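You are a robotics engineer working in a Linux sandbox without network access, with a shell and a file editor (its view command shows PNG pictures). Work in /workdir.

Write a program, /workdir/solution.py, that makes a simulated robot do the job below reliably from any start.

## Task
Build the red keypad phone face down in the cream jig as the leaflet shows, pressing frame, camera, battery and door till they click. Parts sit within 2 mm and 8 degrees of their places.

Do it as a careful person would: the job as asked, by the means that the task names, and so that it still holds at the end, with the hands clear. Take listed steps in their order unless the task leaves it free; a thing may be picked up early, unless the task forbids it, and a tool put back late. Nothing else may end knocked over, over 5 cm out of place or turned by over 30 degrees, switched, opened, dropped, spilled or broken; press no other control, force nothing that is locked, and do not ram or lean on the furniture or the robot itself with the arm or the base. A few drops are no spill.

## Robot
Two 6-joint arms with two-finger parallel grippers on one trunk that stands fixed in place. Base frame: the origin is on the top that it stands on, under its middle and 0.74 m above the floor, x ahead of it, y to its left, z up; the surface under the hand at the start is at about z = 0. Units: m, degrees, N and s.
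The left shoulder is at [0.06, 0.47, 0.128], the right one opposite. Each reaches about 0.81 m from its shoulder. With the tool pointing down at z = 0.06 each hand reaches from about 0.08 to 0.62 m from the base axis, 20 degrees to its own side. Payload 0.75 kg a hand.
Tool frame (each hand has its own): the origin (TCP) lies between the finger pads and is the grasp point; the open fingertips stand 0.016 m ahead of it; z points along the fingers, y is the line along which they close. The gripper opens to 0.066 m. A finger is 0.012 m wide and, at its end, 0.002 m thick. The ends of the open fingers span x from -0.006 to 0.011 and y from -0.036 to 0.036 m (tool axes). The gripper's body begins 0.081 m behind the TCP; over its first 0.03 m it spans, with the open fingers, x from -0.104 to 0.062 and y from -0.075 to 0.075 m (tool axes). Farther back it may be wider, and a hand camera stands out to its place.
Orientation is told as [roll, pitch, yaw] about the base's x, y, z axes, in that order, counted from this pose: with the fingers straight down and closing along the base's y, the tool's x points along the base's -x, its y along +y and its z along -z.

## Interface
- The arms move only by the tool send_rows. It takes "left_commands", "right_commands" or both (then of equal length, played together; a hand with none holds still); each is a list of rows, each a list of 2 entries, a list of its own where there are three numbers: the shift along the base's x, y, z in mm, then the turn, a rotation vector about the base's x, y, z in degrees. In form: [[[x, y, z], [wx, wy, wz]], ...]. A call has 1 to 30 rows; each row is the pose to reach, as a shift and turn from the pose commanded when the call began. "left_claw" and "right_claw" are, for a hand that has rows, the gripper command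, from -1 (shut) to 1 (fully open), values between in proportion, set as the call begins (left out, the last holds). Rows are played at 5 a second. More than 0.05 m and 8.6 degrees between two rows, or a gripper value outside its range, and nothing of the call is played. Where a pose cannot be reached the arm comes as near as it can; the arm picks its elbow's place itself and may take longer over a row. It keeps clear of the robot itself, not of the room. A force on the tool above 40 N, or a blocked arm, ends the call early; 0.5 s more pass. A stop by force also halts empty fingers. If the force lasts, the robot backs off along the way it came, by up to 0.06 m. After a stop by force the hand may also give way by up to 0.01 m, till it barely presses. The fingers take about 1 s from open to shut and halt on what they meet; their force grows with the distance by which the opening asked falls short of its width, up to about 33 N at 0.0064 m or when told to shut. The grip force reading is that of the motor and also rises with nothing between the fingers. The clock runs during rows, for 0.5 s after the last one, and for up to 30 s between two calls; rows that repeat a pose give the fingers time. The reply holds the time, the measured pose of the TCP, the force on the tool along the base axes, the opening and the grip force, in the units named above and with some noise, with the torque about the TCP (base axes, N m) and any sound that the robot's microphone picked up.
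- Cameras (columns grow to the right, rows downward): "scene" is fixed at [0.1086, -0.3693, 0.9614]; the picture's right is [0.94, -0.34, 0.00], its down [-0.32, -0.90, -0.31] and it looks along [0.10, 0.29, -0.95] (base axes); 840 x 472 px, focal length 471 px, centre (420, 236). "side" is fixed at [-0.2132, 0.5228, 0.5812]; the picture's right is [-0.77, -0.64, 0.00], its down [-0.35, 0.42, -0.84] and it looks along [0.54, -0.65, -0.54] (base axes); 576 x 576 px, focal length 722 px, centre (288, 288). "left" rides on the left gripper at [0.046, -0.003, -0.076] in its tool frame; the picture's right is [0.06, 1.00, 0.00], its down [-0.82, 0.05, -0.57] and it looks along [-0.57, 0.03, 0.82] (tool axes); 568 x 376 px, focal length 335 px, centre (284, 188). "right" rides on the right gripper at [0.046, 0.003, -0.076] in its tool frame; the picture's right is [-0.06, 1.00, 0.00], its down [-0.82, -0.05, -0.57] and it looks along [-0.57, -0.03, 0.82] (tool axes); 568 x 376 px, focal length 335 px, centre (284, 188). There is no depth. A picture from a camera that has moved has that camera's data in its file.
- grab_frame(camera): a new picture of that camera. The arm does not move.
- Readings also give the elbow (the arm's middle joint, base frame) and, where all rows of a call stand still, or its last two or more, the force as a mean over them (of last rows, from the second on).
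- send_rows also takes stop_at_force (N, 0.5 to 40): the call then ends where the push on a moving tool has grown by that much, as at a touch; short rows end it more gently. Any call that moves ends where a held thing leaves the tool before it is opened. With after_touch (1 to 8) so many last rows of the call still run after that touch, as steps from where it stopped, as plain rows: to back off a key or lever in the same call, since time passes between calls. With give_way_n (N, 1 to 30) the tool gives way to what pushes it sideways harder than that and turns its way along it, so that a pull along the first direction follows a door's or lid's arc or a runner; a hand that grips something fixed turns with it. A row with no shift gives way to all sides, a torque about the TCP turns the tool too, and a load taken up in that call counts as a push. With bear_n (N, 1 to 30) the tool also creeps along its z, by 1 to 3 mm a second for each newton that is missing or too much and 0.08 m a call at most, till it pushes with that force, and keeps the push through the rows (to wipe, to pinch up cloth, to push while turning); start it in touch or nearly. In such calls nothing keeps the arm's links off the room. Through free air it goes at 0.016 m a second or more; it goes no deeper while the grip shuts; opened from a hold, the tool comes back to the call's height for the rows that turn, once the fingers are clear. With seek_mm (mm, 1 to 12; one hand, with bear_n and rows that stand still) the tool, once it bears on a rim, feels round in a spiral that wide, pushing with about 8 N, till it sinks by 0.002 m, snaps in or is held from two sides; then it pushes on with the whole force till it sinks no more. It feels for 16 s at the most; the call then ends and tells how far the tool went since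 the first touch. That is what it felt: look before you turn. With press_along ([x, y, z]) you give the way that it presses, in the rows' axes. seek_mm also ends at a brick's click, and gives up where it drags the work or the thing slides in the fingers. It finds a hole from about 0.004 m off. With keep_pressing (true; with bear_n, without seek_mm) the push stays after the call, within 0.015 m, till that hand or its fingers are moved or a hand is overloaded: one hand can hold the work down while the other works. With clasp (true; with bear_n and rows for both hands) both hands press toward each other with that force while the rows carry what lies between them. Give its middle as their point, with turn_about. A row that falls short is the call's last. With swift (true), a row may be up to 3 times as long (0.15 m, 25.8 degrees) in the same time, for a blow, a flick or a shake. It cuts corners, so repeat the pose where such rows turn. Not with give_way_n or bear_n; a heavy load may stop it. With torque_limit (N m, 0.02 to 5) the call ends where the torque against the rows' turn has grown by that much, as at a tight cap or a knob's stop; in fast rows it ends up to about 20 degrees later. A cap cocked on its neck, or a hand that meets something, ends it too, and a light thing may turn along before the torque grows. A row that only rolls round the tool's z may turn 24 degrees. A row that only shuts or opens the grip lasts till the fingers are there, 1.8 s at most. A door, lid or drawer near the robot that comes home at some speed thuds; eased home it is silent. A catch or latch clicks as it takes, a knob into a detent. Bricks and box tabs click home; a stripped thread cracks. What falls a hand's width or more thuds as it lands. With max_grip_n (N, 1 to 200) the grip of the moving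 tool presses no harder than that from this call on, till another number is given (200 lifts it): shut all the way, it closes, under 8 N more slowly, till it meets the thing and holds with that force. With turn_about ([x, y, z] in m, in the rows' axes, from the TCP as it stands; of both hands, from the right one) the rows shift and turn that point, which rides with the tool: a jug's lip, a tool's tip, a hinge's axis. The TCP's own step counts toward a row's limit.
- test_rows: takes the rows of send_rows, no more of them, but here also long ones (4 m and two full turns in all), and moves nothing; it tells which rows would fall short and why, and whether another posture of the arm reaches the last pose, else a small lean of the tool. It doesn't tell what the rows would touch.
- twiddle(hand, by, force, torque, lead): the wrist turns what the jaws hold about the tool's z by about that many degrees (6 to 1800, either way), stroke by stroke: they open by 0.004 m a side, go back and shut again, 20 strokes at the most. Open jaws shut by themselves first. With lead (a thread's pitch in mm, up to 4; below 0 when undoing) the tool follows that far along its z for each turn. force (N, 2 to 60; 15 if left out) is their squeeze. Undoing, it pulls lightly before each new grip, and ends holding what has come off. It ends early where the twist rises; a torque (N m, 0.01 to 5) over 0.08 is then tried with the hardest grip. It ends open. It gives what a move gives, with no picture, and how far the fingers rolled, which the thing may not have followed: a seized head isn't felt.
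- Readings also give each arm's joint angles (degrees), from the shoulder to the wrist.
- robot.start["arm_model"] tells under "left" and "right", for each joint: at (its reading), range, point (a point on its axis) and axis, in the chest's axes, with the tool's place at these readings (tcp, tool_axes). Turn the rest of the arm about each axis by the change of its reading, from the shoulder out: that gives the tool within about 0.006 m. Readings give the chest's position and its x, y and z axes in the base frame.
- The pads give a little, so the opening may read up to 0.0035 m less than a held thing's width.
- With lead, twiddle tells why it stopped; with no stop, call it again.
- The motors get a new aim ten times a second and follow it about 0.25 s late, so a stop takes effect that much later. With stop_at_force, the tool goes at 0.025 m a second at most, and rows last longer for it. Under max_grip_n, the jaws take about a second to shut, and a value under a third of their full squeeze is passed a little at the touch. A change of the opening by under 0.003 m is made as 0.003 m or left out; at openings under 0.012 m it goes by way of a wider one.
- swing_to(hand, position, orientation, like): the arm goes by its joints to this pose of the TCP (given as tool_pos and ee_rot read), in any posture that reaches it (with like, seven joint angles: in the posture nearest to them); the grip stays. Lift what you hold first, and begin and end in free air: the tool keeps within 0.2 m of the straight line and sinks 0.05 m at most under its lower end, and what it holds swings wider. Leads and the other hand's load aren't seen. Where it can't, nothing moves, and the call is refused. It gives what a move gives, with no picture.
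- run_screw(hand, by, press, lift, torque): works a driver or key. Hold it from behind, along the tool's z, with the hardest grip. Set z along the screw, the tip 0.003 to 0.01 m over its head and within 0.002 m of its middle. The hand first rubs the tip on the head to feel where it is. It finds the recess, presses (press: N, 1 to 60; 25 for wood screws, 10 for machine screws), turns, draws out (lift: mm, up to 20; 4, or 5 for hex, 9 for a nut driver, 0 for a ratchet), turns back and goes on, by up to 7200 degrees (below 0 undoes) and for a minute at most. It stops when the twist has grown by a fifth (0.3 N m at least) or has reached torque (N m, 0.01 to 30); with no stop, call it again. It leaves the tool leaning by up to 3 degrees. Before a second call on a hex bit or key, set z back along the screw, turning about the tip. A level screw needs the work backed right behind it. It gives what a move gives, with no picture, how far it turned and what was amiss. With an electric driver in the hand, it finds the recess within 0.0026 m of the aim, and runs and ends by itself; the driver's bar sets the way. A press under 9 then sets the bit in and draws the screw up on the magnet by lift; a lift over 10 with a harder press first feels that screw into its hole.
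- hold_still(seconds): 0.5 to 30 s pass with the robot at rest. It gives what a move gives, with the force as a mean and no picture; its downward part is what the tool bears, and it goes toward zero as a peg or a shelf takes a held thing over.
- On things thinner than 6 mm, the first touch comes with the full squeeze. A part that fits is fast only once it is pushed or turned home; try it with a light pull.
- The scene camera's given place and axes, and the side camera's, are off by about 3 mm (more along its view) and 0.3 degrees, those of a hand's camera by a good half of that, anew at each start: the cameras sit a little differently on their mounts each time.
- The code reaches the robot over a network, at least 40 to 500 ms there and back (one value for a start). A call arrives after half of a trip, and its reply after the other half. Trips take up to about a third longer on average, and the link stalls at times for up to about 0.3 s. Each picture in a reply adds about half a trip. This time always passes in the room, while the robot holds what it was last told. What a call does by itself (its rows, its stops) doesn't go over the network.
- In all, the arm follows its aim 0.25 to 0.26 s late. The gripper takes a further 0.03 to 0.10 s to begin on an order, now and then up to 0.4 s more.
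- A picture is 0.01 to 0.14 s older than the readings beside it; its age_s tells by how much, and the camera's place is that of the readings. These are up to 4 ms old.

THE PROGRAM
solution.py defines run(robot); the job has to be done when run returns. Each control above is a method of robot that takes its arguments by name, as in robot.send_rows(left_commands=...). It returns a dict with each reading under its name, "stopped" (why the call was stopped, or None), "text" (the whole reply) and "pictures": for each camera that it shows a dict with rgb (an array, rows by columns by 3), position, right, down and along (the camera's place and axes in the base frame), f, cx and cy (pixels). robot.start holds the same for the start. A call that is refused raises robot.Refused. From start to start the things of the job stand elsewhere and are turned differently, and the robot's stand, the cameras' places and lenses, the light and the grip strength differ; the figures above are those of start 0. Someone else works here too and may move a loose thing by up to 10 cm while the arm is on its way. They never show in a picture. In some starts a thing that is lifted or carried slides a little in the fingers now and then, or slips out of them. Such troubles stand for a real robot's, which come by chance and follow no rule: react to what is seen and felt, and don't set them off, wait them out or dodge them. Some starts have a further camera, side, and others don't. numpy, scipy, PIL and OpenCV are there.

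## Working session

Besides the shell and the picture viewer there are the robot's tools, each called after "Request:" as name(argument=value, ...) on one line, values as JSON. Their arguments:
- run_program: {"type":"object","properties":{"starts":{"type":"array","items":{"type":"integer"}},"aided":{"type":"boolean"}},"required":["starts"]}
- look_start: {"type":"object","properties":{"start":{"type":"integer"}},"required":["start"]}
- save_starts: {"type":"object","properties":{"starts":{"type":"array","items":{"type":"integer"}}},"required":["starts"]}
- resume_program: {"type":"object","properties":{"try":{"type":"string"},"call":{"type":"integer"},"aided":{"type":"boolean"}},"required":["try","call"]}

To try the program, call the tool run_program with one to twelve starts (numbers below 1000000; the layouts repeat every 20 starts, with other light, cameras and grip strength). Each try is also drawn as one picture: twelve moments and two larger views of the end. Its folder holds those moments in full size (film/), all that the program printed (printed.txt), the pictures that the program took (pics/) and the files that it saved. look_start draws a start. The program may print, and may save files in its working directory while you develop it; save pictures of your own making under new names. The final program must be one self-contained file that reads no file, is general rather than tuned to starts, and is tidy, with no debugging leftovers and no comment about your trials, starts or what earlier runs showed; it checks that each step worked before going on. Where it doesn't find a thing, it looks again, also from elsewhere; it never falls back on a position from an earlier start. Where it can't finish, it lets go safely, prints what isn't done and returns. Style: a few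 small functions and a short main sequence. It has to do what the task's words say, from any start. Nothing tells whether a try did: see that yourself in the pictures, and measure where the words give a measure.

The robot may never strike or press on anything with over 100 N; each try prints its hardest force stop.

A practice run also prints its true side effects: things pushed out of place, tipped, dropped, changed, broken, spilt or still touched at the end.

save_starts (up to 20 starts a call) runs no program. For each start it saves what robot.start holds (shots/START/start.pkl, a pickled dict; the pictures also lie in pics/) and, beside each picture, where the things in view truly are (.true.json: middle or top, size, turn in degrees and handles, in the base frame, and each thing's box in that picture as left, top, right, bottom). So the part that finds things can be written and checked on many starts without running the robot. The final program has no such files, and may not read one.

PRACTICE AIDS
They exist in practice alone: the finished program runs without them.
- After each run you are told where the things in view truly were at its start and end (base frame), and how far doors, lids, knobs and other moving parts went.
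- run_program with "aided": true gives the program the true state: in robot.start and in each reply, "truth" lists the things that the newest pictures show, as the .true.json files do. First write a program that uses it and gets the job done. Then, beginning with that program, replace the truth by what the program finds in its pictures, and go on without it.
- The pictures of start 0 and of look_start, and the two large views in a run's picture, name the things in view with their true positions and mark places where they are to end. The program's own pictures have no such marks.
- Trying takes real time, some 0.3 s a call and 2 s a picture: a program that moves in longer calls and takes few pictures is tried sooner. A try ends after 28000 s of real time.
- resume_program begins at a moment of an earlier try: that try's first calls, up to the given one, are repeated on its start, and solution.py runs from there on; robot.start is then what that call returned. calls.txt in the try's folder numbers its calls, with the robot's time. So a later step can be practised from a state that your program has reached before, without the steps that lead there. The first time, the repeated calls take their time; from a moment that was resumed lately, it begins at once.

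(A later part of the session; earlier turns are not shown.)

```bash
cd /workdir; cat src/d_arm.py
```

```text
# ---------------------------------------------------------------- an arm
# The hand's origin lies between the ends of the fingers.  With the fingers straight down its z is up,
# they close along its y, and its camera rides on the -x side.

HAND = pose((3.4, 0, 16), np.diag([-1., 1, -1]))
JOINTS = [0, 1, 3, 4, 5, 6]
OPEN, CRUISE, TOE = 66, 42, 4.85
SPRINGS = np.array([43, 265, 227, 10.4, 37, 10.4]) * RAD    # N m a degree
# How far the command lies from a joint that turns down (row 0) or up (row 1), for its load.
PLAY = np.array([[-.36, -1.65, -1.15, -.1, -.15, -.25], [.38, -.3, -.05, .1, .15, .25]])
BLADE = np.array([(-TOE, -.1, 0), (TOE, -.1, 0), (30, 6.9, 69), (-TOE, 2, 0), (-14.5, 22.9, 48)])
KNUCKLE = np.array([(-16, 9, 46), (-16, 60, 46), (33, 6, 66), (33, 60, 66)])
BULK = np.array([(x, y, z) for x, w, z in ((0, 38, 0), (-62, 75, 97), (107, 75, 97)) for y in (-w, w)])


def finger(points, opening, side):
    return (points + (0, opening / 2, 0)) * (1, side, 1)


def finger_edges(opening):
    rows = []
    for side in (1, -1):
        toe, heel, root, corner, ridge = finger(BLADE, opening, side)
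        for a, b, count in ((toe, heel, 10), (heel, .7 * root + .3 * heel, 20), (.6 * ridge + .4 * corner, corner, 14)):
            rows.append(line(*(a, b)[::side], LIGHTER, count=count)[1:-1])
    return np.vstack(rows)


def lowest(T, opening=0):
    """The height of the fingertips' lowest corner, for a hand at T."""
    return T[2, 3] - TOE * abs(T[2, 0]) - opening / 2 * abs(T[2, 1])


def cruising(T):
    """A pose of the hand, raised till the open fingers clear all that lies about."""
    return raised(T, max(0, CRUISE - lowest(T, OPEN)))


class Arm:
    """Joint angles are as the motors read them.  error holds what the six joints, the camera's mount
    (shift and turn) and the lean of the arm's foot are off by."""

    def __init__(self, robot, side):
        self.robot, self.side, self.sign = robot, side, 1 if side == "left" else -1
        model, chest = robot.start["arm_model"][side], np.array(robot.start["chest position"])
        self.q = self.home = np.array(model["at"])[JOINTS]
        self.limits = np.array(model["range"])[JOINTS].T
        self.points = 1000 * (np.array(model["point"])[JOINTS] + chest)
        self.axes = np.array(model["axis"])[JOINTS]
        self.axes /= norm(self.axes)[:, None]
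        turn = Rotation.from_matrix(np.transpose(model["tool_axes"])).as_matrix()
        self.end = pose(1000 * (model["tcp"] + chest), turn) @ HAND
        self.mount = inv(self.end) @ camera_pose(robot.start["pictures"][side])
        self.error, self.play, self.pitches, self.clicks = np.zeros(14), PLAY.copy(), [], 0
        self.read(robot.start)
        self.command = self.q + self.play.mean(0) * self.load(self.q)

    def chain(self, q):
        """The hand's pose at these joint angles, and its shift and turn for a degree of each."""
        T, points, axes = np.eye(4), [], []
        for point, axis, angle in zip(self.points, self.axes, q - self.home):
            points.append(carry(T, point))
            axes.append(T[:3, :3] @ axis)
            turn = cv2.Rodrigues(axis * angle * RAD)[0]
            T = T @ pose(point - turn @ point, turn)
        T = T @ self.end
        return T, np.c_[np.cross(axes, T[:3, 3] - points) * RAD, axes].T

    def invert(self, T, q):
        for _ in range(30):
            now, J = self.chain(q)
            miss = gap(T, now)
            if abs(miss).max() < .002:
                break
            step = np.linalg.solve(J.T @ J + .003 * np.eye(6), J.T @ miss)
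            q = np.clip(q + step * min(1, 20 / abs(step).max()), *self.limits)
        return q

    def foot(self, error):
        return nudge((*self.points[0], *error[12:], 0)) @ pose(-self.points[0])

    def hand_at(self, q, error=None):
        error = self.error if error is None else error
        return self.foot(error) @ self.chain(q + error[:6])[0]

    def camera_at(self, q, error):
        return self.hand_at(q, error) @ self.mount @ nudge(error[6:12])

    @property
    def hand(self):
        return self.hand_at(self.q)

    def bearing(self, place):
        return np.arctan2(*(place[:2] - self.points[0, :2])[::-1]) / RAD

    def joints(self, T):
        """The joint angles for a pose of the hand, or None where it is out of easy reach."""
        bearing, T = self.bearing(T[:3, 3]), inv(self.foot(self.error)) @ T
        q = self.invert(T, np.array([-self.sign * bearing, 10, 90, 0, 80, self.sign * wrap(heading(T) - bearing)]))
        fits = norm(gap(T, self.chain(q)[0])) < .1 and 25 < q[2] < 160 and 15 < q[4] < 121 and abs(q[5]) < 165
        return q - self.error[:6] if fits else None

    def intrusion(self, T):
        """How far a hand at T reaches toward the pole in the robot's middle, its own shoulder and the leaflet."""
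        points, wrist = carry(T, np.vstack([BULK, (BULK[2:] + BULK[[3, 5, 2, 4]]) / 2])), carry(T, (0, 0, 70))
        across = abs(wrap(heading(T) - self.bearing(wrist), 180))
        return (3 * max(0, np.max(70 - norm(points[:, :2])))
                + 3 * max(0, 150 + .38 * across - norm(wrist[:2] - self.points[0, :2]))
                + max(0, np.max(points[:, 0] - 440 - .45 * points[:, 2])) / 2)

    def load(self, q):
        upper = self.points[2] - self.points[1]
        elbow = 306 * np.sin(np.arctan2(norm(upper[:2]), upper[2]) + (q[1] - self.home[1]) * RAD)
        reach = norm(self.hand_at(q)[:2, 3] - self.points[0, :2])
        return np.array([1, max(reach, 200) / 400, np.clip((reach - elbow) / 300, .6, 1.1), 1, 1, 1])

    def read(self, reply):
        self.reply, key = reply, self.side + "_"
        turn = Rotation.from_euler("xyz", reply[key + "ee_rot"], degrees=True).as_matrix() @ HAND[:3, :3]
        T = pose(1000 * np.array(reply[key + "tool_pos"]), turn) @ HAND
        q = np.array(reply[key + "joint angles"])[JOINTS]
        now, J = self.chain(q)
        self.q = q + np.linalg.solve(J.T @ J + np.eye(6), J.T @ gap(T, now))
        self.opening = 1000 * reply[key + "gripper_width"]
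        self.clicks += any("heard" in line and ("snap" in line or "click" in line) for line in reply["text"].split("\n"))

    def send(self, path, opening=None, **options):
        """Plays hand poses, as the motors would read them."""
        if opening is not None:
            options[self.side + "_claw"] = float(np.clip(2 * opening / OPEN - 1, -1, 1))
        for first in range(0, len(path), 30):
            part, start = path[first:first + 30], self.chain(self.command)[0] @ inv(HAND)
            rows = [gap(T @ inv(HAND), start).reshape(2, 3).tolist() for T in part]
            self.read(self.robot.send_rows(**{self.side + "_commands": rows}, **options))
            if self.reply["stopped"]:
                self.command = self.q
                raise Setback(self.reply["stopped"])
            self.command = self.invert(part[-1], self.q)

    def leg(self, start, end, pace):
        """Poses between two sets of joint angles, eased at both ends and never sagging below the line."""
        low, high = self.chain(start)[0][2, 3], self.chain(end)[0][2, 3]
        for count in itertools.count(1):
            shares = np.cumsum(np.minimum(np.minimum(np.arange(count) + 1, count - np.arange(count)), 2.5))
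            path = [self.chain(start)[0]]
            for share in shares / shares[-1]:
                T = self.chain(start + share * (end - start))[0]
                path.append(raised(T, max(0, low + share * (high - low) - T[2, 3])))
            steps = np.array([gap(a, b) for a, b in zip(path, path[1:])])
            if norm(steps[:, :3]).max() < pace and norm(steps[:, 3:]).max() < 8:
                return path[1:]

    def drive(self, *waypoints, pace=40, rest=0, opening=None):
        """Goes through sets of joint angles, leading each joint by what friction and weight hold it back."""
        path, q, command, self.pitches = [], self.q, self.command, []
        for goal in waypoints:
            lead = np.where(goal > q, self.play[1], self.play[0]) * self.load(goal)
            aim = np.where(abs(goal - q) > .012, goal + lead, command)
            path += self.leg(command, aim, pace)
            q, command = goal, aim
        self.send(path + path[-1:] * rest, opening)

    def travel(self, goal, opening=None):
        """Up, over and down to a pose of the hand."""
        ends = [self.hand, goal]
        if norm(gap(*ends)[:2]) > 15 or norm(gap(*ends)[3:]) > 10:
            ends = [cruising(T) for T in ends if lowest(T, OPEN) < CRUISE - 5] + [goal]
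        else:
            ends = [goal]
        if self.joints(goal) is None:
            raise Trouble("a place is out of the %s arm's reach" % self.side)
        self.drive(*(q for q in map(self.joints, ends) if q is not None), rest=1, opening=opening)
        if norm(gap(self.hand, goal)[:2]) > 9 or norm(gap(self.hand, goal)[3:]) > 5:
            self.anchor()

    def near(self, goal, length, within, height, sag=0):
        """Whether the ends of a thing of that length in the hand are so near to where they should be."""
        x, y, z, *turn = gap(self.hand, goal)
        x, y = abs(carry(flat(yaw=-heading(goal)), (x, y, 0))[:2])
        beside = max(x, y + length / 2 * RAD * abs(turn[2]))
        return beside < within and -height - sag < z < height and np.abs(turn).max() < 1.2

    def settle(self, goal, length, within, height, sag=0, tries=24):
        """Works the hand near to a pose.

        The motors' aim scatters whenever it changes, most when the hand is told to turn.  So the hand is
        turned first, and then shifted by short pushes, between which friction holds the joints."""
        for attempt in range(tries):
            if self.near(goal, length, within, height, sag):
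                return True
            miss = abs(gap(self.hand, goal))
            if attempt > 2 and miss.max() > 9:
                raise Setback("the arm does not follow")
            skew = length / 2 * RAD * miss[5]
            if not self.pitches or skew > .8 * within or miss[3:].max() > 1 or miss[:3].max() > 5:
                self.turn(goal)
            else:
                self.push(goal[:3, 3], within - skew, height)
        return False

    def turn(self, goal):
        aim = self.invert(inv(self.foot(self.error)) @ goal, self.q + self.error[:6]) - self.error[:6]
        play = self.play * self.load(aim)
        hold = aim + play.mean(0)
        lead = np.where(abs(aim - self.q) > .25, aim + np.where(aim > self.q, play[1], play[0]), hold)
        lead[5] = aim[5] + np.sign(aim - self.q)[5] * .7
        self.send(self.leg(self.command, lead, 8) + [self.chain(hold)[0]] * 4)
        self.pitches = [hold[1] + hold[2] + self.q[4]]

    def push(self, place, within, height):
        """One push toward a place, with the hand's commanded turn, and so its pitch, kept as it is."""
        q, play, pitch = self.q, (self.play * self.load(self.q))[:, :3], np.mean(self.pitches[-4:])
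        J, miss = self.chain(q)[1][:3], place - self.hand[:3, 3]
        slack = pitch - q[4] - np.sum((q[:3] + play.mean(0))[1:])
        waist, wrist = np.linalg.solve(J[:2, [0, 4]], miss[:2])
        if abs(miss[2]) < .8 * height and abs(slack - wrist) < .35:
            step, share = np.array([waist, 0, 0]), np.array([0, .6, .4])
            hold = q[:3] + step + play.mean(0) + share * (slack - wrist)
            pulse = hold - share * .2 * np.sign(wrist) * (abs(wrist) * 3.8 > .6 * within)
        else:
            step = np.linalg.solve(J[:, :3] - np.outer(J[:, 4], (0, 1, 1)), miss - slack * J[:, 4])
            hold = q[:3] + step + play.mean(0)
            pulse = hold - (0, 0, .25 * np.sign(step[1]))
        needed, way = abs(step) > (.09 * within, .03, .1), np.int32(step > 0)
        pulse = np.where(needed, q[:3] + step + play[way, range(3)], pulse)
        turn, kept = self.chain(self.command)[0][:3, :3], self.pitches
        self.send([pose(self.chain(np.r_[a, q[3], pitch - a[1] - a[2], q[5]])[0][:3, 3], turn)
                   for a in (pulse, pulse, hold, hold)])
        short = step - (self.q - q)[:3]
        stuck = short * step > .75 * step ** 2
        self.play[way, range(3)] += needed * np.clip(.35 * short + .04 * np.sign(short) * stuck, -.08, .08)
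        self.play = np.clip(self.play, PLAY - .25, PLAY + .25)
        self.pitches = kept + [hold[1] + hold[2] + self.q[4] + .12 * np.tanh(2.5 * np.sum((pulse - hold)[1:]))]

    def bear(self, q, force, rows=6):
        """Winds up the joints' springs so that the fingertips, at these joint angles, exert that force."""
        wound = self.chain(q + self.error[:6])[1][:3].T @ force / RAD / 1000 / SPRINGS
        play = self.play * self.load(q)
        aim = q + wound + play.mean(0) + np.tanh(wound / .05) * (play[1] - play[0]) / 2
        start = self.command
        self.send([self.chain(start + share * (aim - start))[0] for share in np.arange(1, rows + 1) / rows])

    def drag(self, way, sink):
        """Draws what the fingertips bear on along a way, by a growing pull, till it is there or sinks so far."""
        start, unit, pull, done = self.hand, way / (norm(way) + 1e-9), .25, 0
        for _ in range(12 + int(norm(way) / 2)):
            ahead = unit * np.clip(norm(way) - done, 0, 2.5)
            self.bear(self.invert(flat(*ahead) @ self.chain(self.q)[0], self.q), (*pull * unit, -3), rows=2)
            gone = gap(self.hand, start)
            pull, done = pull + .25 * (gone[:2] @ unit < done + 1), gone[:2] @ unit
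            if done > norm(way) + 1 or gone[2] < -sink or pull > 2.8:
                break

    def lift(self, by=22, opening=None):
        self.drive(self.invert(raised(self.chain(self.q)[0], by), self.q), pace=10, rest=1, opening=opening)

    def fingers(self, opening, **options):
        self.send([self.chain(self.command)[0]], opening, **options)

    def look(self):
        view = View(self.robot.grab_frame(camera=self.side)["pictures"][self.side])
        view.pose = self.camera_at(self.q, self.error)
        hidden = [carry(self.hand, finger(body, self.opening, side)) for body in (BLADE, KNUCKLE) for side in (1, -1)]
        view.bare = view.without()
        return view.without(*hidden)

    def vantage(self, place, distance, yaw=0, pitch=0, roll=0):
        """The hand's pose from which its camera looks at a place; yaw counts from the arm's bearing."""
        turn = Rotation.from_euler("xyz", (roll, pitch, self.bearing(place) + yaw), degrees=True).as_matrix()
        return pose(place, turn) @ pose(-carry(self.mount, (0, 0, distance)))

    def anchor(self):
        """Sets the robot's command, which it alters at a stop or near its own body, to the one kept here."""
        T = self.chain(self.command)[0]
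        with contextlib.suppress(self.robot.Refused):
            self.read(self.robot.swing_to(
                hand=self.side, position=((T @ inv(HAND))[:3, 3] / 1000).tolist(),
                like=list(self.reply[self.side + "_joint angles"]),
                orientation=Rotation.from_matrix(T[:3, :3]).as_euler("xyz", degrees=True).tolist()))

    def park(self):
        """Draws back beside its own shoulder."""
        self.travel(flat(250, 390 * self.sign, 190, -20 * self.sign), OPEN)
        self.anchor()
```

```bash
cd /workdir; cat src/e_task.py
```

```text
# ---------------------------------------------------------------- finding things

MIDDLE = flat(290, -40, 0, -90)
SPOTS = [flat(x, y) for x in (140, 270, 400) for y in range(-380, 300, 150)]
JIG_VIEWS = [(180, 0, 0, 0), (150, 60, 0, 0), (150, -60, 0, 0), (220, 0, -22, 0), (170, 0, 0, 25),
             (170, 0, 0, -25), (150, 0, 22, 0), (140, 125, 5, 0), (140, -125, 5, 0), (135, 0, 0, 0)]


def level(T, z=None):
    return flat(T[0, 3], T[1, 3], T[2, 3] if z is None else z, heading(T))


def calibrate(arm, jig):
    """Learns the arm's and its camera's errors, and the jig's pose, from views of the jig and the fingers."""
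    angles, jigs, tips = [], [], []
    spread = np.r_[[4] * 6, [2] * 3, [.25] * 3, .5, .5, 8, 8, .3, .02, .02, 2]
    arm.jig = jig.pose

    def predict(x):
        return [inv(arm.camera_at(q, x[:14])) @ jig.pose @ nudge(x[14:]) for q in angles] + \
               [inv(arm.mount @ nudge(x[6:12]))] * len(tips)

    for stance in JIG_VIEWS:
        goal = arm.vantage(arm.jig[:3, 3], *stance)
        if arm.joints(goal) is None or arm.intrusion(goal):
            continue
        arm.travel(goal, OPEN)
        view = arm.look()
        tries = []
        for tilt in itertools.product((0, -4, 4), repeat=2):
            _, guess = search(view, jig.edges, arm.jig @ nudge((0, 0, 0, *tilt, 0)), 50, 24)
            tries.append(Sighting(view, jig.edges, guess, (9, 9, 9, 5, 5, 5), (9, 7, 5, 4, 3, 2, 1.5, 1.5)))
            if tries[-1].score > .85:
                break
        best = max(tries, key=lambda s: s.score)
        if best.score > .7 and best.shown > .4:
            angles.append(arm.q)
            jigs.append(best)
        tip = Sighting(view.bare, finger_edges(arm.opening), arm.hand, (3, 3, 3, .4, .4, .4), (12, 8, 5, 3, 2, 1.5))
        tips += [tip] if tip.score > .7 else []
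        if jigs:
            x = adjust(jigs + tips, predict, spread)
            arm.error, arm.jig = x[:14], jig.pose @ nudge(x[14:])
    if len(jigs) < 4:
        raise Trouble("the %s hand does not see the jig well enough" % arm.side)


class Bench:
    """The two arms, the jig and the parts."""

    def __init__(self, robot):
        self.robot, self.arms, self.busy = robot, [Arm(robot, "left"), Arm(robot, "right")], None
        self.jig, self.parts = kit()
        self.held = self.taken = None    # the pose of a part in the hand, and the hand's when it took it
        self.missed = False              # whether the last grip failed

    def use(self, arm):
        """Lets one arm work at a time."""
        if self.busy not in (None, arm):
            self.busy.park()
        self.busy = arm
        return arm

    def overview(self):
        self.use(None)
        return View(self.robot.grab_frame(camera="scene")["pictures"]["scene"])

    def survey(self):
        """Gives the jig and the parts a first place from the scene camera."""
        for arm in self.arms:
            arm.park()
        view = self.overview()
        small = [part for part in self.parts if part.post is not None]
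        score, rest = search(view, np.vstack([moved(p.edges, p.post) for p in small]), raised(MIDDLE, REST), 340)
        for part in small if score > .2 else []:
            part.pose = rest @ part.post
            view = view.without(part.corners(part.pose))
        for thing in [self.jig] + sorted(self.parts, key=lambda p: -p.size[0]):
            if thing.post is None:
                score, T = spot(view, thing, MIDDLE, 340)
                if score > .3:
                    thing.pose, view = T, view.without(thing.corners(T))
        if self.jig.pose is None:
            raise Trouble("the jig is not to be seen")
        self.jig.pose = level(self.jig.pose, JIG_TOP)

    def nearest(self, T):
        return sorted(self.arms, key=lambda arm: norm(arm.points[0, :2] - T[:2, 3]))

    def view_of(self, T, distance, stances, arms=None):
        """A hand's view of a place, from the first stance that is in reach and clear of the room."""
        options = []
        for arm, (rank, stance) in itertools.product(arms or self.nearest(T)[:1], enumerate(stances)):
            goal = cruising(arm.vantage(T[:3, 3], distance, *stance))
            if arm.joints(goal) is not None:
                options.append((arm.intrusion(goal) + rank, arm, goal))
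        if not options:
            return None
        _, arm, goal = min(options, key=lambda option: option[0])
        self.use(arm).travel(goal, OPEN)
        return arm.look()

    def leads(self, part):
        """Poses at which a part may lie: where it was last seen, then the best of ever more views."""
        if part.pose is not None:
            yield part.pose
        known = [p.pose for p in self.parts[::-1] if p.pose is not None and not p.fitted and p.size[0] < 30]
        around = part.pose if part.pose is not None else known[0] if known else self.jig.pose
        for place in [around, None] + sorted(SPOTS, key=lambda T: norm(gap(T, around)[:2])):
            if place is None:
                view, place, radius = self.overview(), MIDDLE, 340
            else:
                view, radius = self.view_of(place, 240, [(0, 25), (0, 10), (0, -5), (40, 10), (-40, 10)]), 170
            for least in (.25, .3) if view else ():
                score, T = spot(view, part, flat(*place[:2, 3], 0, heading(around)), radius)
                if score > least:
                    yield T
                view = view.without(part.corners(T))

    def ground(self, part, points):
        """The height of what is known to lie at these points, but for the part itself."""
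        jig, others = (self.busy or self.arms[0]).jig, [p for p in self.parts if p is not part and not p.fitted]
        boxes = [(jig, self.jig.size, JIG_TOP), (jig, self.parts[0].size, (jig @ part.built)[2, 3] + part.rim)]
        boxes += [(p.pose, p.size, p.pose[2, 3] + p.size[2]) for p in others if p.pose is not None]
        boxes += [(p.first, .7 * p.size, p.first[2, 3]) for p in self.parts if p.first is not None]
        return np.max([top * np.all(abs(carry(inv(T), points)[:, :2]) < size[:2] / 2 + 1, 1)
                       for T, size, top in boxes], 0)

    def grip_point(self, part, T):
        """Where along a part at T, and how high on it, the fingertips have the most room."""
        if part.propped(T):
            return 0, part.tips
        options = []
        for x in np.array([0, -.15, .15, -.3, .3]) * part.size[0] * (part.size[0] > 30):
            points = carry(T, [(x + dx, side * (part.size[1] / 2 + 3), 0) for dx in (-5, 5) for side in (-1, 1)])
            tips = max(part.tips, np.max(self.ground(part, points) - points[:, 2]))
            options.append((tips + abs(x) / 15, x, min(tips, max(part.tips, part.size[2] - 1.8))))
        return min(options)[1:]

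    def grasp(self, part, T, favoured=None):
        """The best arm for a part at T and its hand's pose on the part, or twice None.

        A hand that leans outward keeps the elbow bent, where the arm is steadier."""
        seat, (x, tips), options = self.jig.pose @ part.built, self.grip_point(part, T), [(np.inf, None, None)]
        for arm, turn, lean in itertools.product(self.arms, (0, 180), range(-21, 22, 3)):
            hold = flat(x, 0, tips + TOE * abs(lean) * RAD, turn) @ nudge((0, 0, 0, 0, lean, 0))
            qs = [arm.joints(raised(end @ hold, 25)) for end in (T, seat)]
            if all(q is not None and q[2] > 30 for q in qs):
                strain = 200 / qs[0][2] + 500 / qs[1][2] + sum(abs(q[5]) / 40 + max(0, q[2] - 130) / 10 for q in qs)
                strain += .25 * abs(lean) + 2 * max(0, abs(lean) - 15) + arm.intrusion(T @ hold)
                options.append((strain - 20 * (arm is favoured), arm, hold))
        return min(options, key=lambda option: option[0])[1:]

    def examine(self, part, lead):
        """Looks at a lead from the side and from above.  Tells whether the two views agree on the part."""
        arm, hold = self.grasp(part, lead)
        if not arm:
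            return False
        yaw = wrap(heading(lead @ hold) - arm.bearing(lead[:3, 3]))
        stances = [(yaw + k * np.sign(yaw), 0) for k in (-70, 70, -45, 45)] + [(0, -15), (0, 20, 30), (0, 20, -30)]
        first = self.view_of(lead, 135, stances[part.looks % 7:] + stances[:part.looks % 7], [arm])
        part.looks += 1
        one = first and recognise(first, part, lead)
        if not one:
            return False
        part.pose = level(one.pose)
        other, hold = self.grasp(part, part.pose, arm)
        if other is not arm:
            return False
        above = raised(part.pose @ hold, max(18, CRUISE - 4 - part.pose[2, 3] - hold[2, 3]))
        arm.travel(above, min(OPEN, part.size[1] + 16))
        second = arm.look()
        two = recognise(second, part, one.pose)
        if not two:
            return False
        T, score = triangulate(part, [first, second], [one, two])
        sure = score >= (.6 if part.long else .5)
        askew = norm(T[2, :2]) > 4 * RAD and norm(T[2, :2] * part.size[:2]) > 1.2
        part.pose = level(two.pose) if not sure else T if askew else level(T)
        return sure

    def locate(self, part):
        """Finds a part, and ends with the open hand over it."""
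        for lead in self.leads(part):
            for _ in range(3):
                part.pose = lead
                if self.examine(part, lead):
                    return
                if part.pose is lead:
                    break
                lead = part.pose
        raise Trouble("the %s is not to be found" % part.name)

    def pick(self, part):
        """Grips a part and lifts it.  Beside one that lies on something, the fingertips first feel for that."""
        self.locate(part)
        if self.missed and not part.propped(part.pose):
            self.shove(part)
            self.locate(part)
        arm, self.missed = self.busy, True
        for T in (part.pose, level(part.pose)):
            other, hold = self.grasp(part, T, arm)
            if other is arm:
                break
        else:
            raise Setback("it lies out of this hand's reach")
        goal = T @ hold
        if not part.propped(T):
            arm.fingers(part.size[1] + 7)
            arm.settle(goal @ flat(z=part.size[2] + 1 - hold[2, 3]), part.size[0], .8, 1)
        if part.propped(T) or self.grip_point(part, T)[1] > .5:
            arm.settle(goal, part.size[0], .8, .45, tries=24 if part.propped(T) else 8)
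        else:
            arm.bear(arm.joints(goal), (0, 0, -2))
            arm.bear(arm.q, (0, 0, -.7), rows=3)
        if local_gap(arm.hand, part.pose)[2] > part.size[2] + .5:
            raise Setback("something is in the fingers' way")
        for grip in (part.grip, part.grip + 4):
            if arm.opening > part.size[1] + .5:
                arm.fingers(0, max_grip_n=grip)
        self.held, self.taken = inv(arm.hand) @ part.pose, arm.hand
        if not self.holds(part):
            raise Setback("the fingers missed it")
        self.held, self.missed = pose(self.held[:3, 3] * (1, 0, 1), squared(self.held)), False
        part.first = part.pose if part.first is None else part.first
        arm.lift(12)
        if not self.holds(part):
            raise Setback("it slipped")

    def touch(self, part, T, margin):
        """Sets the shut fingertips lightly on the middle of a part at T.  Gives the hand's pose for that."""
        arm = self.busy
        arm.fingers(0)
        goal = pose(carry(T, (0, 0, part.top)), arm.hand[:3, :3])
        goal = raised(goal, min(TOE, part.size[0] / 4) * abs(goal[2, 0]))
        arm.travel(raised(goal, 9 + margin))
        arm.settle(raised(goal, 3.5 + margin), 0, .8, 1.2)
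        arm.bear(arm.joints(goal), (0, 0, -3))
        return goal

    def shove(self, part):
        """Draws a part that the fingers cannot get at toward free ground."""
        arm, room = self.busy, np.vstack([part.corners(part.pose @ flat(y=y)) for y in (-6, 0, 6)])
        shifts = [flat(*carry(flat(yaw=yaw), (20, 0, 0))) for yaw in range(0, 360, 30)]
        shift = min(shifts, key=lambda T: self.ground(part, np.vstack([carry(T, room), carry(T @ T, room)])).sum()
                    + norm(gap(T @ part.pose, arm.jig)[:2]) / 4)
        self.touch(part, part.pose, 2)
        arm.drag(shift[:2, 3], REST)
        arm.bear(arm.q, (0, 0, 0))
        arm.lift()
        part.pose = level(shift @ part.pose)

    def holds(self, part):
        return self.held is not None and -3 < self.busy.opening - part.size[1] < .5

    def seat(self, view, part):
        """A part's seat, from what a view shows of the jig and of the large parts that are in it."""
        arm, fitted = self.busy, [p for p in self.parts if p.fitted]
        jig, spread, seen = arm.jig, (.7, .7, .4, .2, .2, .25), {}
        for rank, thing in enumerate([self.jig] + fitted):
            if thing.long:
                free = view.without(*(p.corners(jig @ p.built) for p in fitted[rank:]))
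                sighting = Sighting(free, thing.edges, jig @ thing.built, spread, (6, 4, 3, 2, 1.5, 1.5)[2 * bool(rank):])
                if not rank or sighting.shown > .1 and sighting.score > .6:
                    seen[thing], jig = sighting, jig if rank else sighting.pose
        offsets = {thing: thing.offset for thing in seen if thing.base}

        def predict(x):
            for (thing, offset), (dx, dy, yaw) in zip(offsets.items(), x[6:].reshape(-1, 3)):
                thing.offset = offset @ flat(dx, dy, 0, yaw)
            return [inv(view.pose) @ arm.jig @ nudge(x) @ thing.built for thing in seen]

        slack = np.repeat([.25 if thing.base is self.jig else .15 for thing in offsets], 3)
        x = adjust(seen.values(), predict, np.r_[spread, slack])
        return view.pose @ predict(x)[0] @ part.base.built @ part.seat

    def over(self, part, seat):
        """The hand's pose that holds a part, as level as the arm can, just clear of its seat's rim."""
        for tilt in sorted(range(-20, 21), key=abs):
            T = seat @ nudge((0, 0, 0, 0, tilt, 0)) @ inv(self.held)
            T = raised(T, part.rim + max(part.size[0] / 2 * abs(tilt) * RAD, seat[2, 3] - lowest(T)))
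            q = self.busy.joints(raised(T, 10))
            if q is not None and q[2] > 30:
                return T
        raise Trouble("the %s cannot be held over its seat" % part.name)

    def aim(self, part):
        """From one picture: the hand's pose for letting go of a part, as that now sits in the fingers."""
        arm = self.busy
        view = arm.look()
        seen = in_hand(view, part, arm.hand @ self.held)
        if seen.score < .35:
            raise Setback("it is not to be seen between the fingers")
        self.held = inv(arm.hand) @ seen.pose
        return self.over(part, self.seat(view.without(part.corners(seen.pose)), part))

    def place(self, part):
        """Brings a part over its seat, by as many looks as it takes, and lets it in."""
        arm, length = self.busy, part.size[0] * bool(part.period)
        arm.travel(raised(self.over(part, arm.jig @ part.base.built @ part.seat), 10))
        goal = self.aim(part)
        arm.settle(raised(goal, 3), length, 1, 1.5)
        for _ in range(8):
            arm.settle(goal, length, .3, 1, sag=4, tries=12)
            goal = self.aim(part)
            if arm.clicks or arm.near(goal, length, .4, 1.3, sag=4):
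                part.pose, self.held = level(arm.hand @ self.held), None
                arm.fingers(part.size[1] + 5)
                return arm.lift()
        raise Setback("the hand does not come to rest over the seat")

    def inspect(self, part):
        """Looks at a part's seat with the hand upright.  Gives the seat, and how far the part lies off it."""
        arm = self.busy
        seat = arm.jig @ part.base.built @ part.seat
        stances = [flat(*carry(seat, (0, 0, 27)), heading(arm.hand)) @ nudge((0, 0, 0, 0, lean, 0))
                   for lean in sorted(range(-15, 16, 3), key=abs)]
        goal = next((T for T in stances if (q := arm.joints(T)) is not None and q[2] > 35), arm.hand)
        if norm(gap(goal, arm.hand)[:3]) > 8 or norm(gap(goal, arm.hand)[3:]) > 2:
            arm.travel(goal)
        arm.fingers(OPEN)
        view = arm.look()
        seat = self.seat(view.without(part.corners(seat)), part)
        due = raised(seat, 0 if arm.clicks else part.click)
        guesses = due, part.match(view, due, 8, 16)[1]
        seen = max((Sighting(view, part.edges, T, (2, 2, .5, 1.5, 1.5, 4), (6, 4, 3, 2, 1.5)) for T in guesses),
                   key=lambda sighting: merit(view, part, sighting))
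        if merit(view, part, seen) < .35:
            return seat, np.inf
        miss = abs(local_gap(seen.pose, due))
        part.pose, part.offset = level(seen.pose), level(inv(seat) @ seen.pose, 0)
        return seat, max(miss[0], miss[1] + part.size[0] / 2 * RAD * miss[5] * bool(part.period), miss[2] - 1.2)

    def press(self, part, seat, astray):
        """Presses on a part with the shut fingertips, till it clicks if it should, and tells how high it stands.
        One that lies astray is first drawn to its seat under a light touch."""
        arm, clicks = self.busy, self.busy.clicks
        goal = self.touch(part, seat @ part.offset, 2 * astray)
        if astray:
            arm.drag(gap(seat, seat @ part.offset)[:2], 1.2)
        q = arm.q if astray else arm.joints(goal)
        for force in range(8, 32, 4):
            if not part.click or arm.clicks > clicks or gap(arm.hand, goal)[2] > part.click + 1.2:
                break
            arm.bear(q, (0, 0, -force))
        height = gap(arm.hand, goal)[2]
        arm.bear(arm.q, (0, 0, 0))
        arm.lift()
        return height

    def home(self, part):
        """Works a part that lies on or close to its seat into it.  Tells whether it clicked, or else is right in."""
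        arm = self.busy
        seat, miss = self.inspect(part)
        astray = miss > .9
        for allowed in (1.4, 1.4, 1.6, 1.6, 2, 2):
            if miss > 4.5 and not arm.clicks:
                break
            height = self.press(part, seat, astray and not arm.clicks)
            seat, miss = self.inspect(part)
            if arm.clicks if part.click else not astray and miss + max(height, 0) < allowed:
                return True
            astray = not astray
        return False

    def put_back(self):
        """Sets what the hand holds down where it was taken."""
        arm = self.busy
        arm.travel(raised(self.taken, 8))
        arm.settle(raised(self.taken, 1), 0, 1, 1, tries=8)
        self.held = None
        arm.fingers(arm.opening + 8)
        arm.lift()

    def recover(self, part):
        """Gets the hand clear after a setback, and notes where a part that left it should be."""
        arm = self.busy
        if self.held is not None and ("left the tool" in (arm.reply["stopped"] or "") or not self.holds(part)):
            part.pose, self.held = level(arm.hand @ self.held, min(REST, arm.hand[2, 3])), None
            arm.fingers(min(OPEN, max(arm.opening, part.size[1]) + 6))
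        arm.lift(max(3, CRUISE + 10 - arm.hand[2, 3]))
        arm.anchor()

    def fit(self, part):
        """Picks a part, places it, presses it home and checks it; after a setback, goes on from how things stand."""
        placed, failed = False, False
        for arm in self.arms:
            arm.clicks = 0
        for attempt in range(12):
            try:
                if failed and self.busy:
                    self.recover(part)
                    placed = self.held is None and norm(gap(part.pose, self.busy.jig @ part.built)[:2]) < 5
                failed = False
                if self.held is not None and attempt % 3 == 2:
                    self.put_back()
                if not placed:
                    if self.held is None:
                        self.pick(part)
                    self.place(part)
                if self.home(part):
                    part.fitted = True
                    return
                placed, part.offset = False, np.eye(4)
            except (Setback, self.robot.Refused) as setback:
                print("Setback with the %s: %s" % (part.name, setback))
                failed = True
        raise Trouble("the %s does not go in" % part.name)

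    def leave(self):
        """Lets go of what is held and takes the hand out of the way."""
        if self.held is not None:
            self.put_back()
        self.use(None)


def squared(held):
    """The turn of a thing in the hand once the flat fingers have set its sides true."""
    side = np.array([0, np.sign(held[1, 1]), 0])
    along = held[:3, 0] * (1, 0, 1) / norm(held[::2, 0][:2])
    return np.c_[along, side, np.cross(along, side)]


def spot(view, thing, near, radius):
    """The best match of a thing in a wide view, on a rest or on the table."""
    return max((thing.match(view, level(near, z), radius) for z in (REST, TABLE)), key=lambda match: match[0])


def merit(view, part, seen):
    """How well a sighting bears out a part's edges and its colour."""
    spots, shown = view.pixels(carry(seen.seen, part.spots)), min(1, seen.shown / (.5 if part.size[0] > 100 else .8))
    return seen.score * shown * likeness(view, spots[None], part.colour).mean()


def recognise(view, part, near):
    """The best sighting of a part close to a pose, level or leaning, or None."""
    def attempt(T, reach, turn, tilt, doubt):
        guess = part.match(view, T, reach, turn)[1]
        seen = Sighting(view, part.edges, guess, (3, 3, 2 + tilt / 2, tilt, tilt, 4), (6, 4, 3, 2, 1.5, 1.5))
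        return max(best, (merit(view, part, seen) - doubt, seen), key=lambda pair: pair[0])

    best = -1, None
    best = attempt(near, 15, 30, 1, 0)
    for z in (near[2, 3], REST, TABLE, 8, 24):
        if best[0] < .85:
            best = attempt(level(near, z), 45, 360, 1, .05)
    for step, reach, turn in ((24, 25, 360), (12, 10, 24)):
        around = level(near) if turn == 360 else best[1].pose
        for tilt in itertools.product((-step, 0, step), repeat=2):
            if best[0] < .8:
                best = attempt(around @ nudge((0, 0, 0, *tilt, 0)), reach, turn, 6, .05)
    return best[1] if best[0] >= .5 else None


def triangulate(part, views, sightings):
    """A part's pose as the second of two views has it, and the worse view's merit for that.
    The first view may be a little displaced, as the arm is not quite where it reads."""
    T = sightings[1].pose

    def predict(x):
        return inv(views[0].pose) @ flat(*x[6:]) @ T @ nudge(x), inv(views[1].pose) @ T @ nudge(x)

    for _ in range(2):
        x = adjust(sightings, predict, (20, 20, 20, 5, 5, 10, .6, .6, .6))
        poses = [view.pose @ seen for view, seen in zip(views, predict(x))]
        sightings = [Sighting(view, part.edges, guess, (.5, .5, .5, 1, 1, 1)) for view, guess in zip(views, poses)]
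        T = poses[1]
    agree = norm(x[6:]) < 3.5 and all(norm(gap(seen.pose, guess)[:3]) < 1.2 for seen, guess in zip(sightings, poses))
    return T, agree * min(merit(view, part, seen) for view, seen in zip(views, sightings))


def in_hand(view, part, guess):
    """A part's sighting between the fingers, where it may have slid along them or swung."""
    seen = Sighting(view, part.marks, guess, (1.5, .15, .3, .4, 1.5 if part.long else .2, .4), (6, 4, 3, 2, 1.5, 1.5))
    if seen.score < .8:
        spread, tilts = ((2, .2, 1.2, .5, 3, .6), range(-12, 13, 4)) if part.long else ((2, .2, .3, .4, .2, .4), [0])
        slid = max((Sighting(view, part.marks, guess @ nudge((x, 0, 0, 0, tilt, 0)), spread)
                    for x in range(-8, 9, 2) for tilt in tilts), key=lambda sighting: sighting.score)
        if slid.score > seen.score + .15:
            return slid
    return seen


def run(robot):
    bench, troubles = Bench(robot), (Trouble, Setback, robot.Refused)
    try:
        bench.survey()
        for arm in bench.arms[::-1]:
            calibrate(bench.use(arm), bench.jig)
        for part in bench.parts:
            bench.fit(part)
        print("The phone is built.")
    except troubles as trouble:
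        print("Stopped: %s.  Not fitted: %s." % (trouble, ", ".join(p.name for p in bench.parts if not p.fitted)))
    with contextlib.suppress(*troubles):
        bench.leave()
```

```bash
cd /workdir/dev; cat u8.py u6.py u1.py; cat mk.py; cat x2.py; ls ../runs | tail -20
```

```text
# u8.py RUN:name:ns:near : rectified close-ups
from u1 import *
ims=[];labs=[]
for spec in sys.argv[1:]:
    run,name,ns,near=spec.split(':');near=S.flat(*map(float,near.split(',')))
    C=calls(run);V={r[0]:r for r in views(run)};fs=sorted(int(f.split('_')[-1][:-4]) for f in glob.glob(f'/workdir/runs/{run}/state_*.pkl'));b=bench(run,fs[0])
    p=[p for p in b.parts if name in p.name][-1 if name=='door' else 0]
    for n in map(int,ns.split(',')):
        rec=V[n];arm=[a for a in b.arms if a.side==rec[1]][0];v=view(C,rec,arm)
        s=S.recognise(v,p,near) or S.Sighting(v,p.edges,near,(3,3,2,3,3,3),(6,4,3,2,1.5,1.5));u=v.pixels(s.seen[:3,3]).astype(int)
        print(n,'%.2f'%s.score,p6(s.pose),'body',np.median(S.lookup(v.image,v.pixels(S.carry(s.seen,[(3.2,0,3.9),(0,3.2,3.9),(-3.2,0,3.9),(0,-3.2,3.9)]))[None])[0],0),'out',np.median(S.lookup(v.image,v.pixels(S.carry(s.seen,[(9,0,3.9),(0,9,3.9),(-9,0,3.9),(0,-9,3.9)]))[None])[0],0))
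        ims.append(overlay(v,[(p.edges,s.pose)],(u[0]-30,u[1]-30,u[0]+30,u[1]+30),k=5));labs.append(str(n))
mont(ims,4,'a.png',labs)
# replays the first examine of each part: triangulated z and merits
from u1 import *
import collections
Z=collections.defaultdict(list)
for run in sys.argv[1:]:
    fs=sorted(int(f.split('_')[-1][:-4]) for f in glob.glob(f'/workdir/runs/{run}/state_*.pkl'))
    if not fs: continue
    C=calls(run);V={r[0]:r for r in views(run)};b=bench(run,fs[0]);recs=[];done=set()
    for l in open(f'/workdir/runs/{run}/printed.txt'):
        m=re.match(r'   rec #(\d+) (.*?) ([01]\.\d\d) \[(.*)\]',l)
        if m: recs.append(m)
        if l.startswith('   tri') and recs[-1].group(2) not in done:
            done.add(recs[-1].group(2));p=[p for p in b.parts if p.name==recs[-1].group(2)][0];vs=[];ss=[]
            for m in recs[-2:]:
                rec=V[int(m.group(1))];x=np.array(m.group(4).split(),float);T=S.pose(x[:3],Rotation.from_euler('xyz',x[3:],degrees=True).as_matrix())
                arm=[a for a in b.arms if a.side==rec[1]][0];vs.append(view(C,rec,arm));ss.append(S.Sighting(vs[-1],p.edges,T,(3,3,2.5,1,1,4)))
            T,sc=S.triangulate(p,vs,ss);old=np.array(re.search(r'\[(.*)\]',l).group(1).split(),float)
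            Z[p.name].append((sc,T[2,3],old[2],S.norm(T[2,:2])/S.RAD))
for k,a in Z.items(): a=np.array(a);print('%-15s'%k,'merit',np.sort(a[:,0])[:4],'z',a[:,1].round(1),'sd %.2f old %.2f'%(a[:,1].std(),a[:,2].std()),'tilt %.1f'%a[:,3].max())
from off import *
import sys,re,time
def bench(run,n):
    st=pickle.load(open(f'/workdir/runs/{run}/state_{n}.pkl','rb'));b=S.Bench.__new__(S.Bench);b.jig,b.parts=S.kit();b.arms=[]
    for d in st['arms']:
        a=S.Arm.__new__(S.Arm);a.__dict__.update(d);b.arms.append(a)
    for t,(T,B) in zip([b.jig]+b.parts,st['things']):
        t.pose=T
        if t.base and B is not None: t.fitted,t.offset=True,S.level(S.inv(t.base.built@t.seat)@B,0)
    return b
if __name__=='__main__':
  for run in sys.argv[1:]:
    C=calls(run);V={r[0]:r for r in views(run)};last=None;b=None
    for l in open(f'/workdir/runs/{run}/printed.txt'):
        v=[np.array(x.split(),float) for x in re.findall(r'\[([-\d. e+]+)\]',l)]
        if l.startswith('FIT'): b=bench(run,int(re.search(r'#(\d+)',l).group(1)));out=''
        if b is None: continue
        if l.startswith('   aim'):
            n=int(re.search(r'#(\d+)',l).group(1));p=next(p for p in b.parts if not p.fitted);rec=V[n];arm=b.busy=[a for a in b.arms if a.side==rec[1]][0]
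            vw=view(C,rec,arm);H=arm.hand_at(rec[2]);held=S.pose(v[0][:3],Rotation.from_euler('xyz',v[0][3:],degrees=True).as_matrix())
            t0=time.time();seat=b.seat(vw.without(p.corners(H@held)),p);t1=time.time()-t0
            last='%-16s old %s new %s housing %s %.1fs'%(p.name,v[1][[0,1,5]],S.local_gap(H@held,seat)[[0,1,5]],p6(b.parts[0].offset)[[0,1,5]],t1)
        if l.startswith(' inspect') and last: print(run,last,'landed',v[0]);last=None
import sys,lib
s=lib.build()
if sys.argv[1:]!=['final']:
    s+=open('/workdir/dev/hooks.py').read()+(open(sys.argv[1]).read() if sys.argv[1:] else '')
open('/workdir/solution.py','w').write(s);compile(s,'s','exec');print(len(s.split('\n')),'lines')
VERB = 1
_cal = calibrate
after(Bench, 'survey', lambda r, n0, s: print('survey', [p.name for p in s.parts if p.pose is None]))
033_start7
034_start8
035_start3
036_start4
036_start7
037_start4
037_start7
038_start7
039_start12
039_start16
039_start18
039_start3
039_start8
039_start9
040_start3
040_start8
041_start3
041_start8
042_start12
042_start3
```

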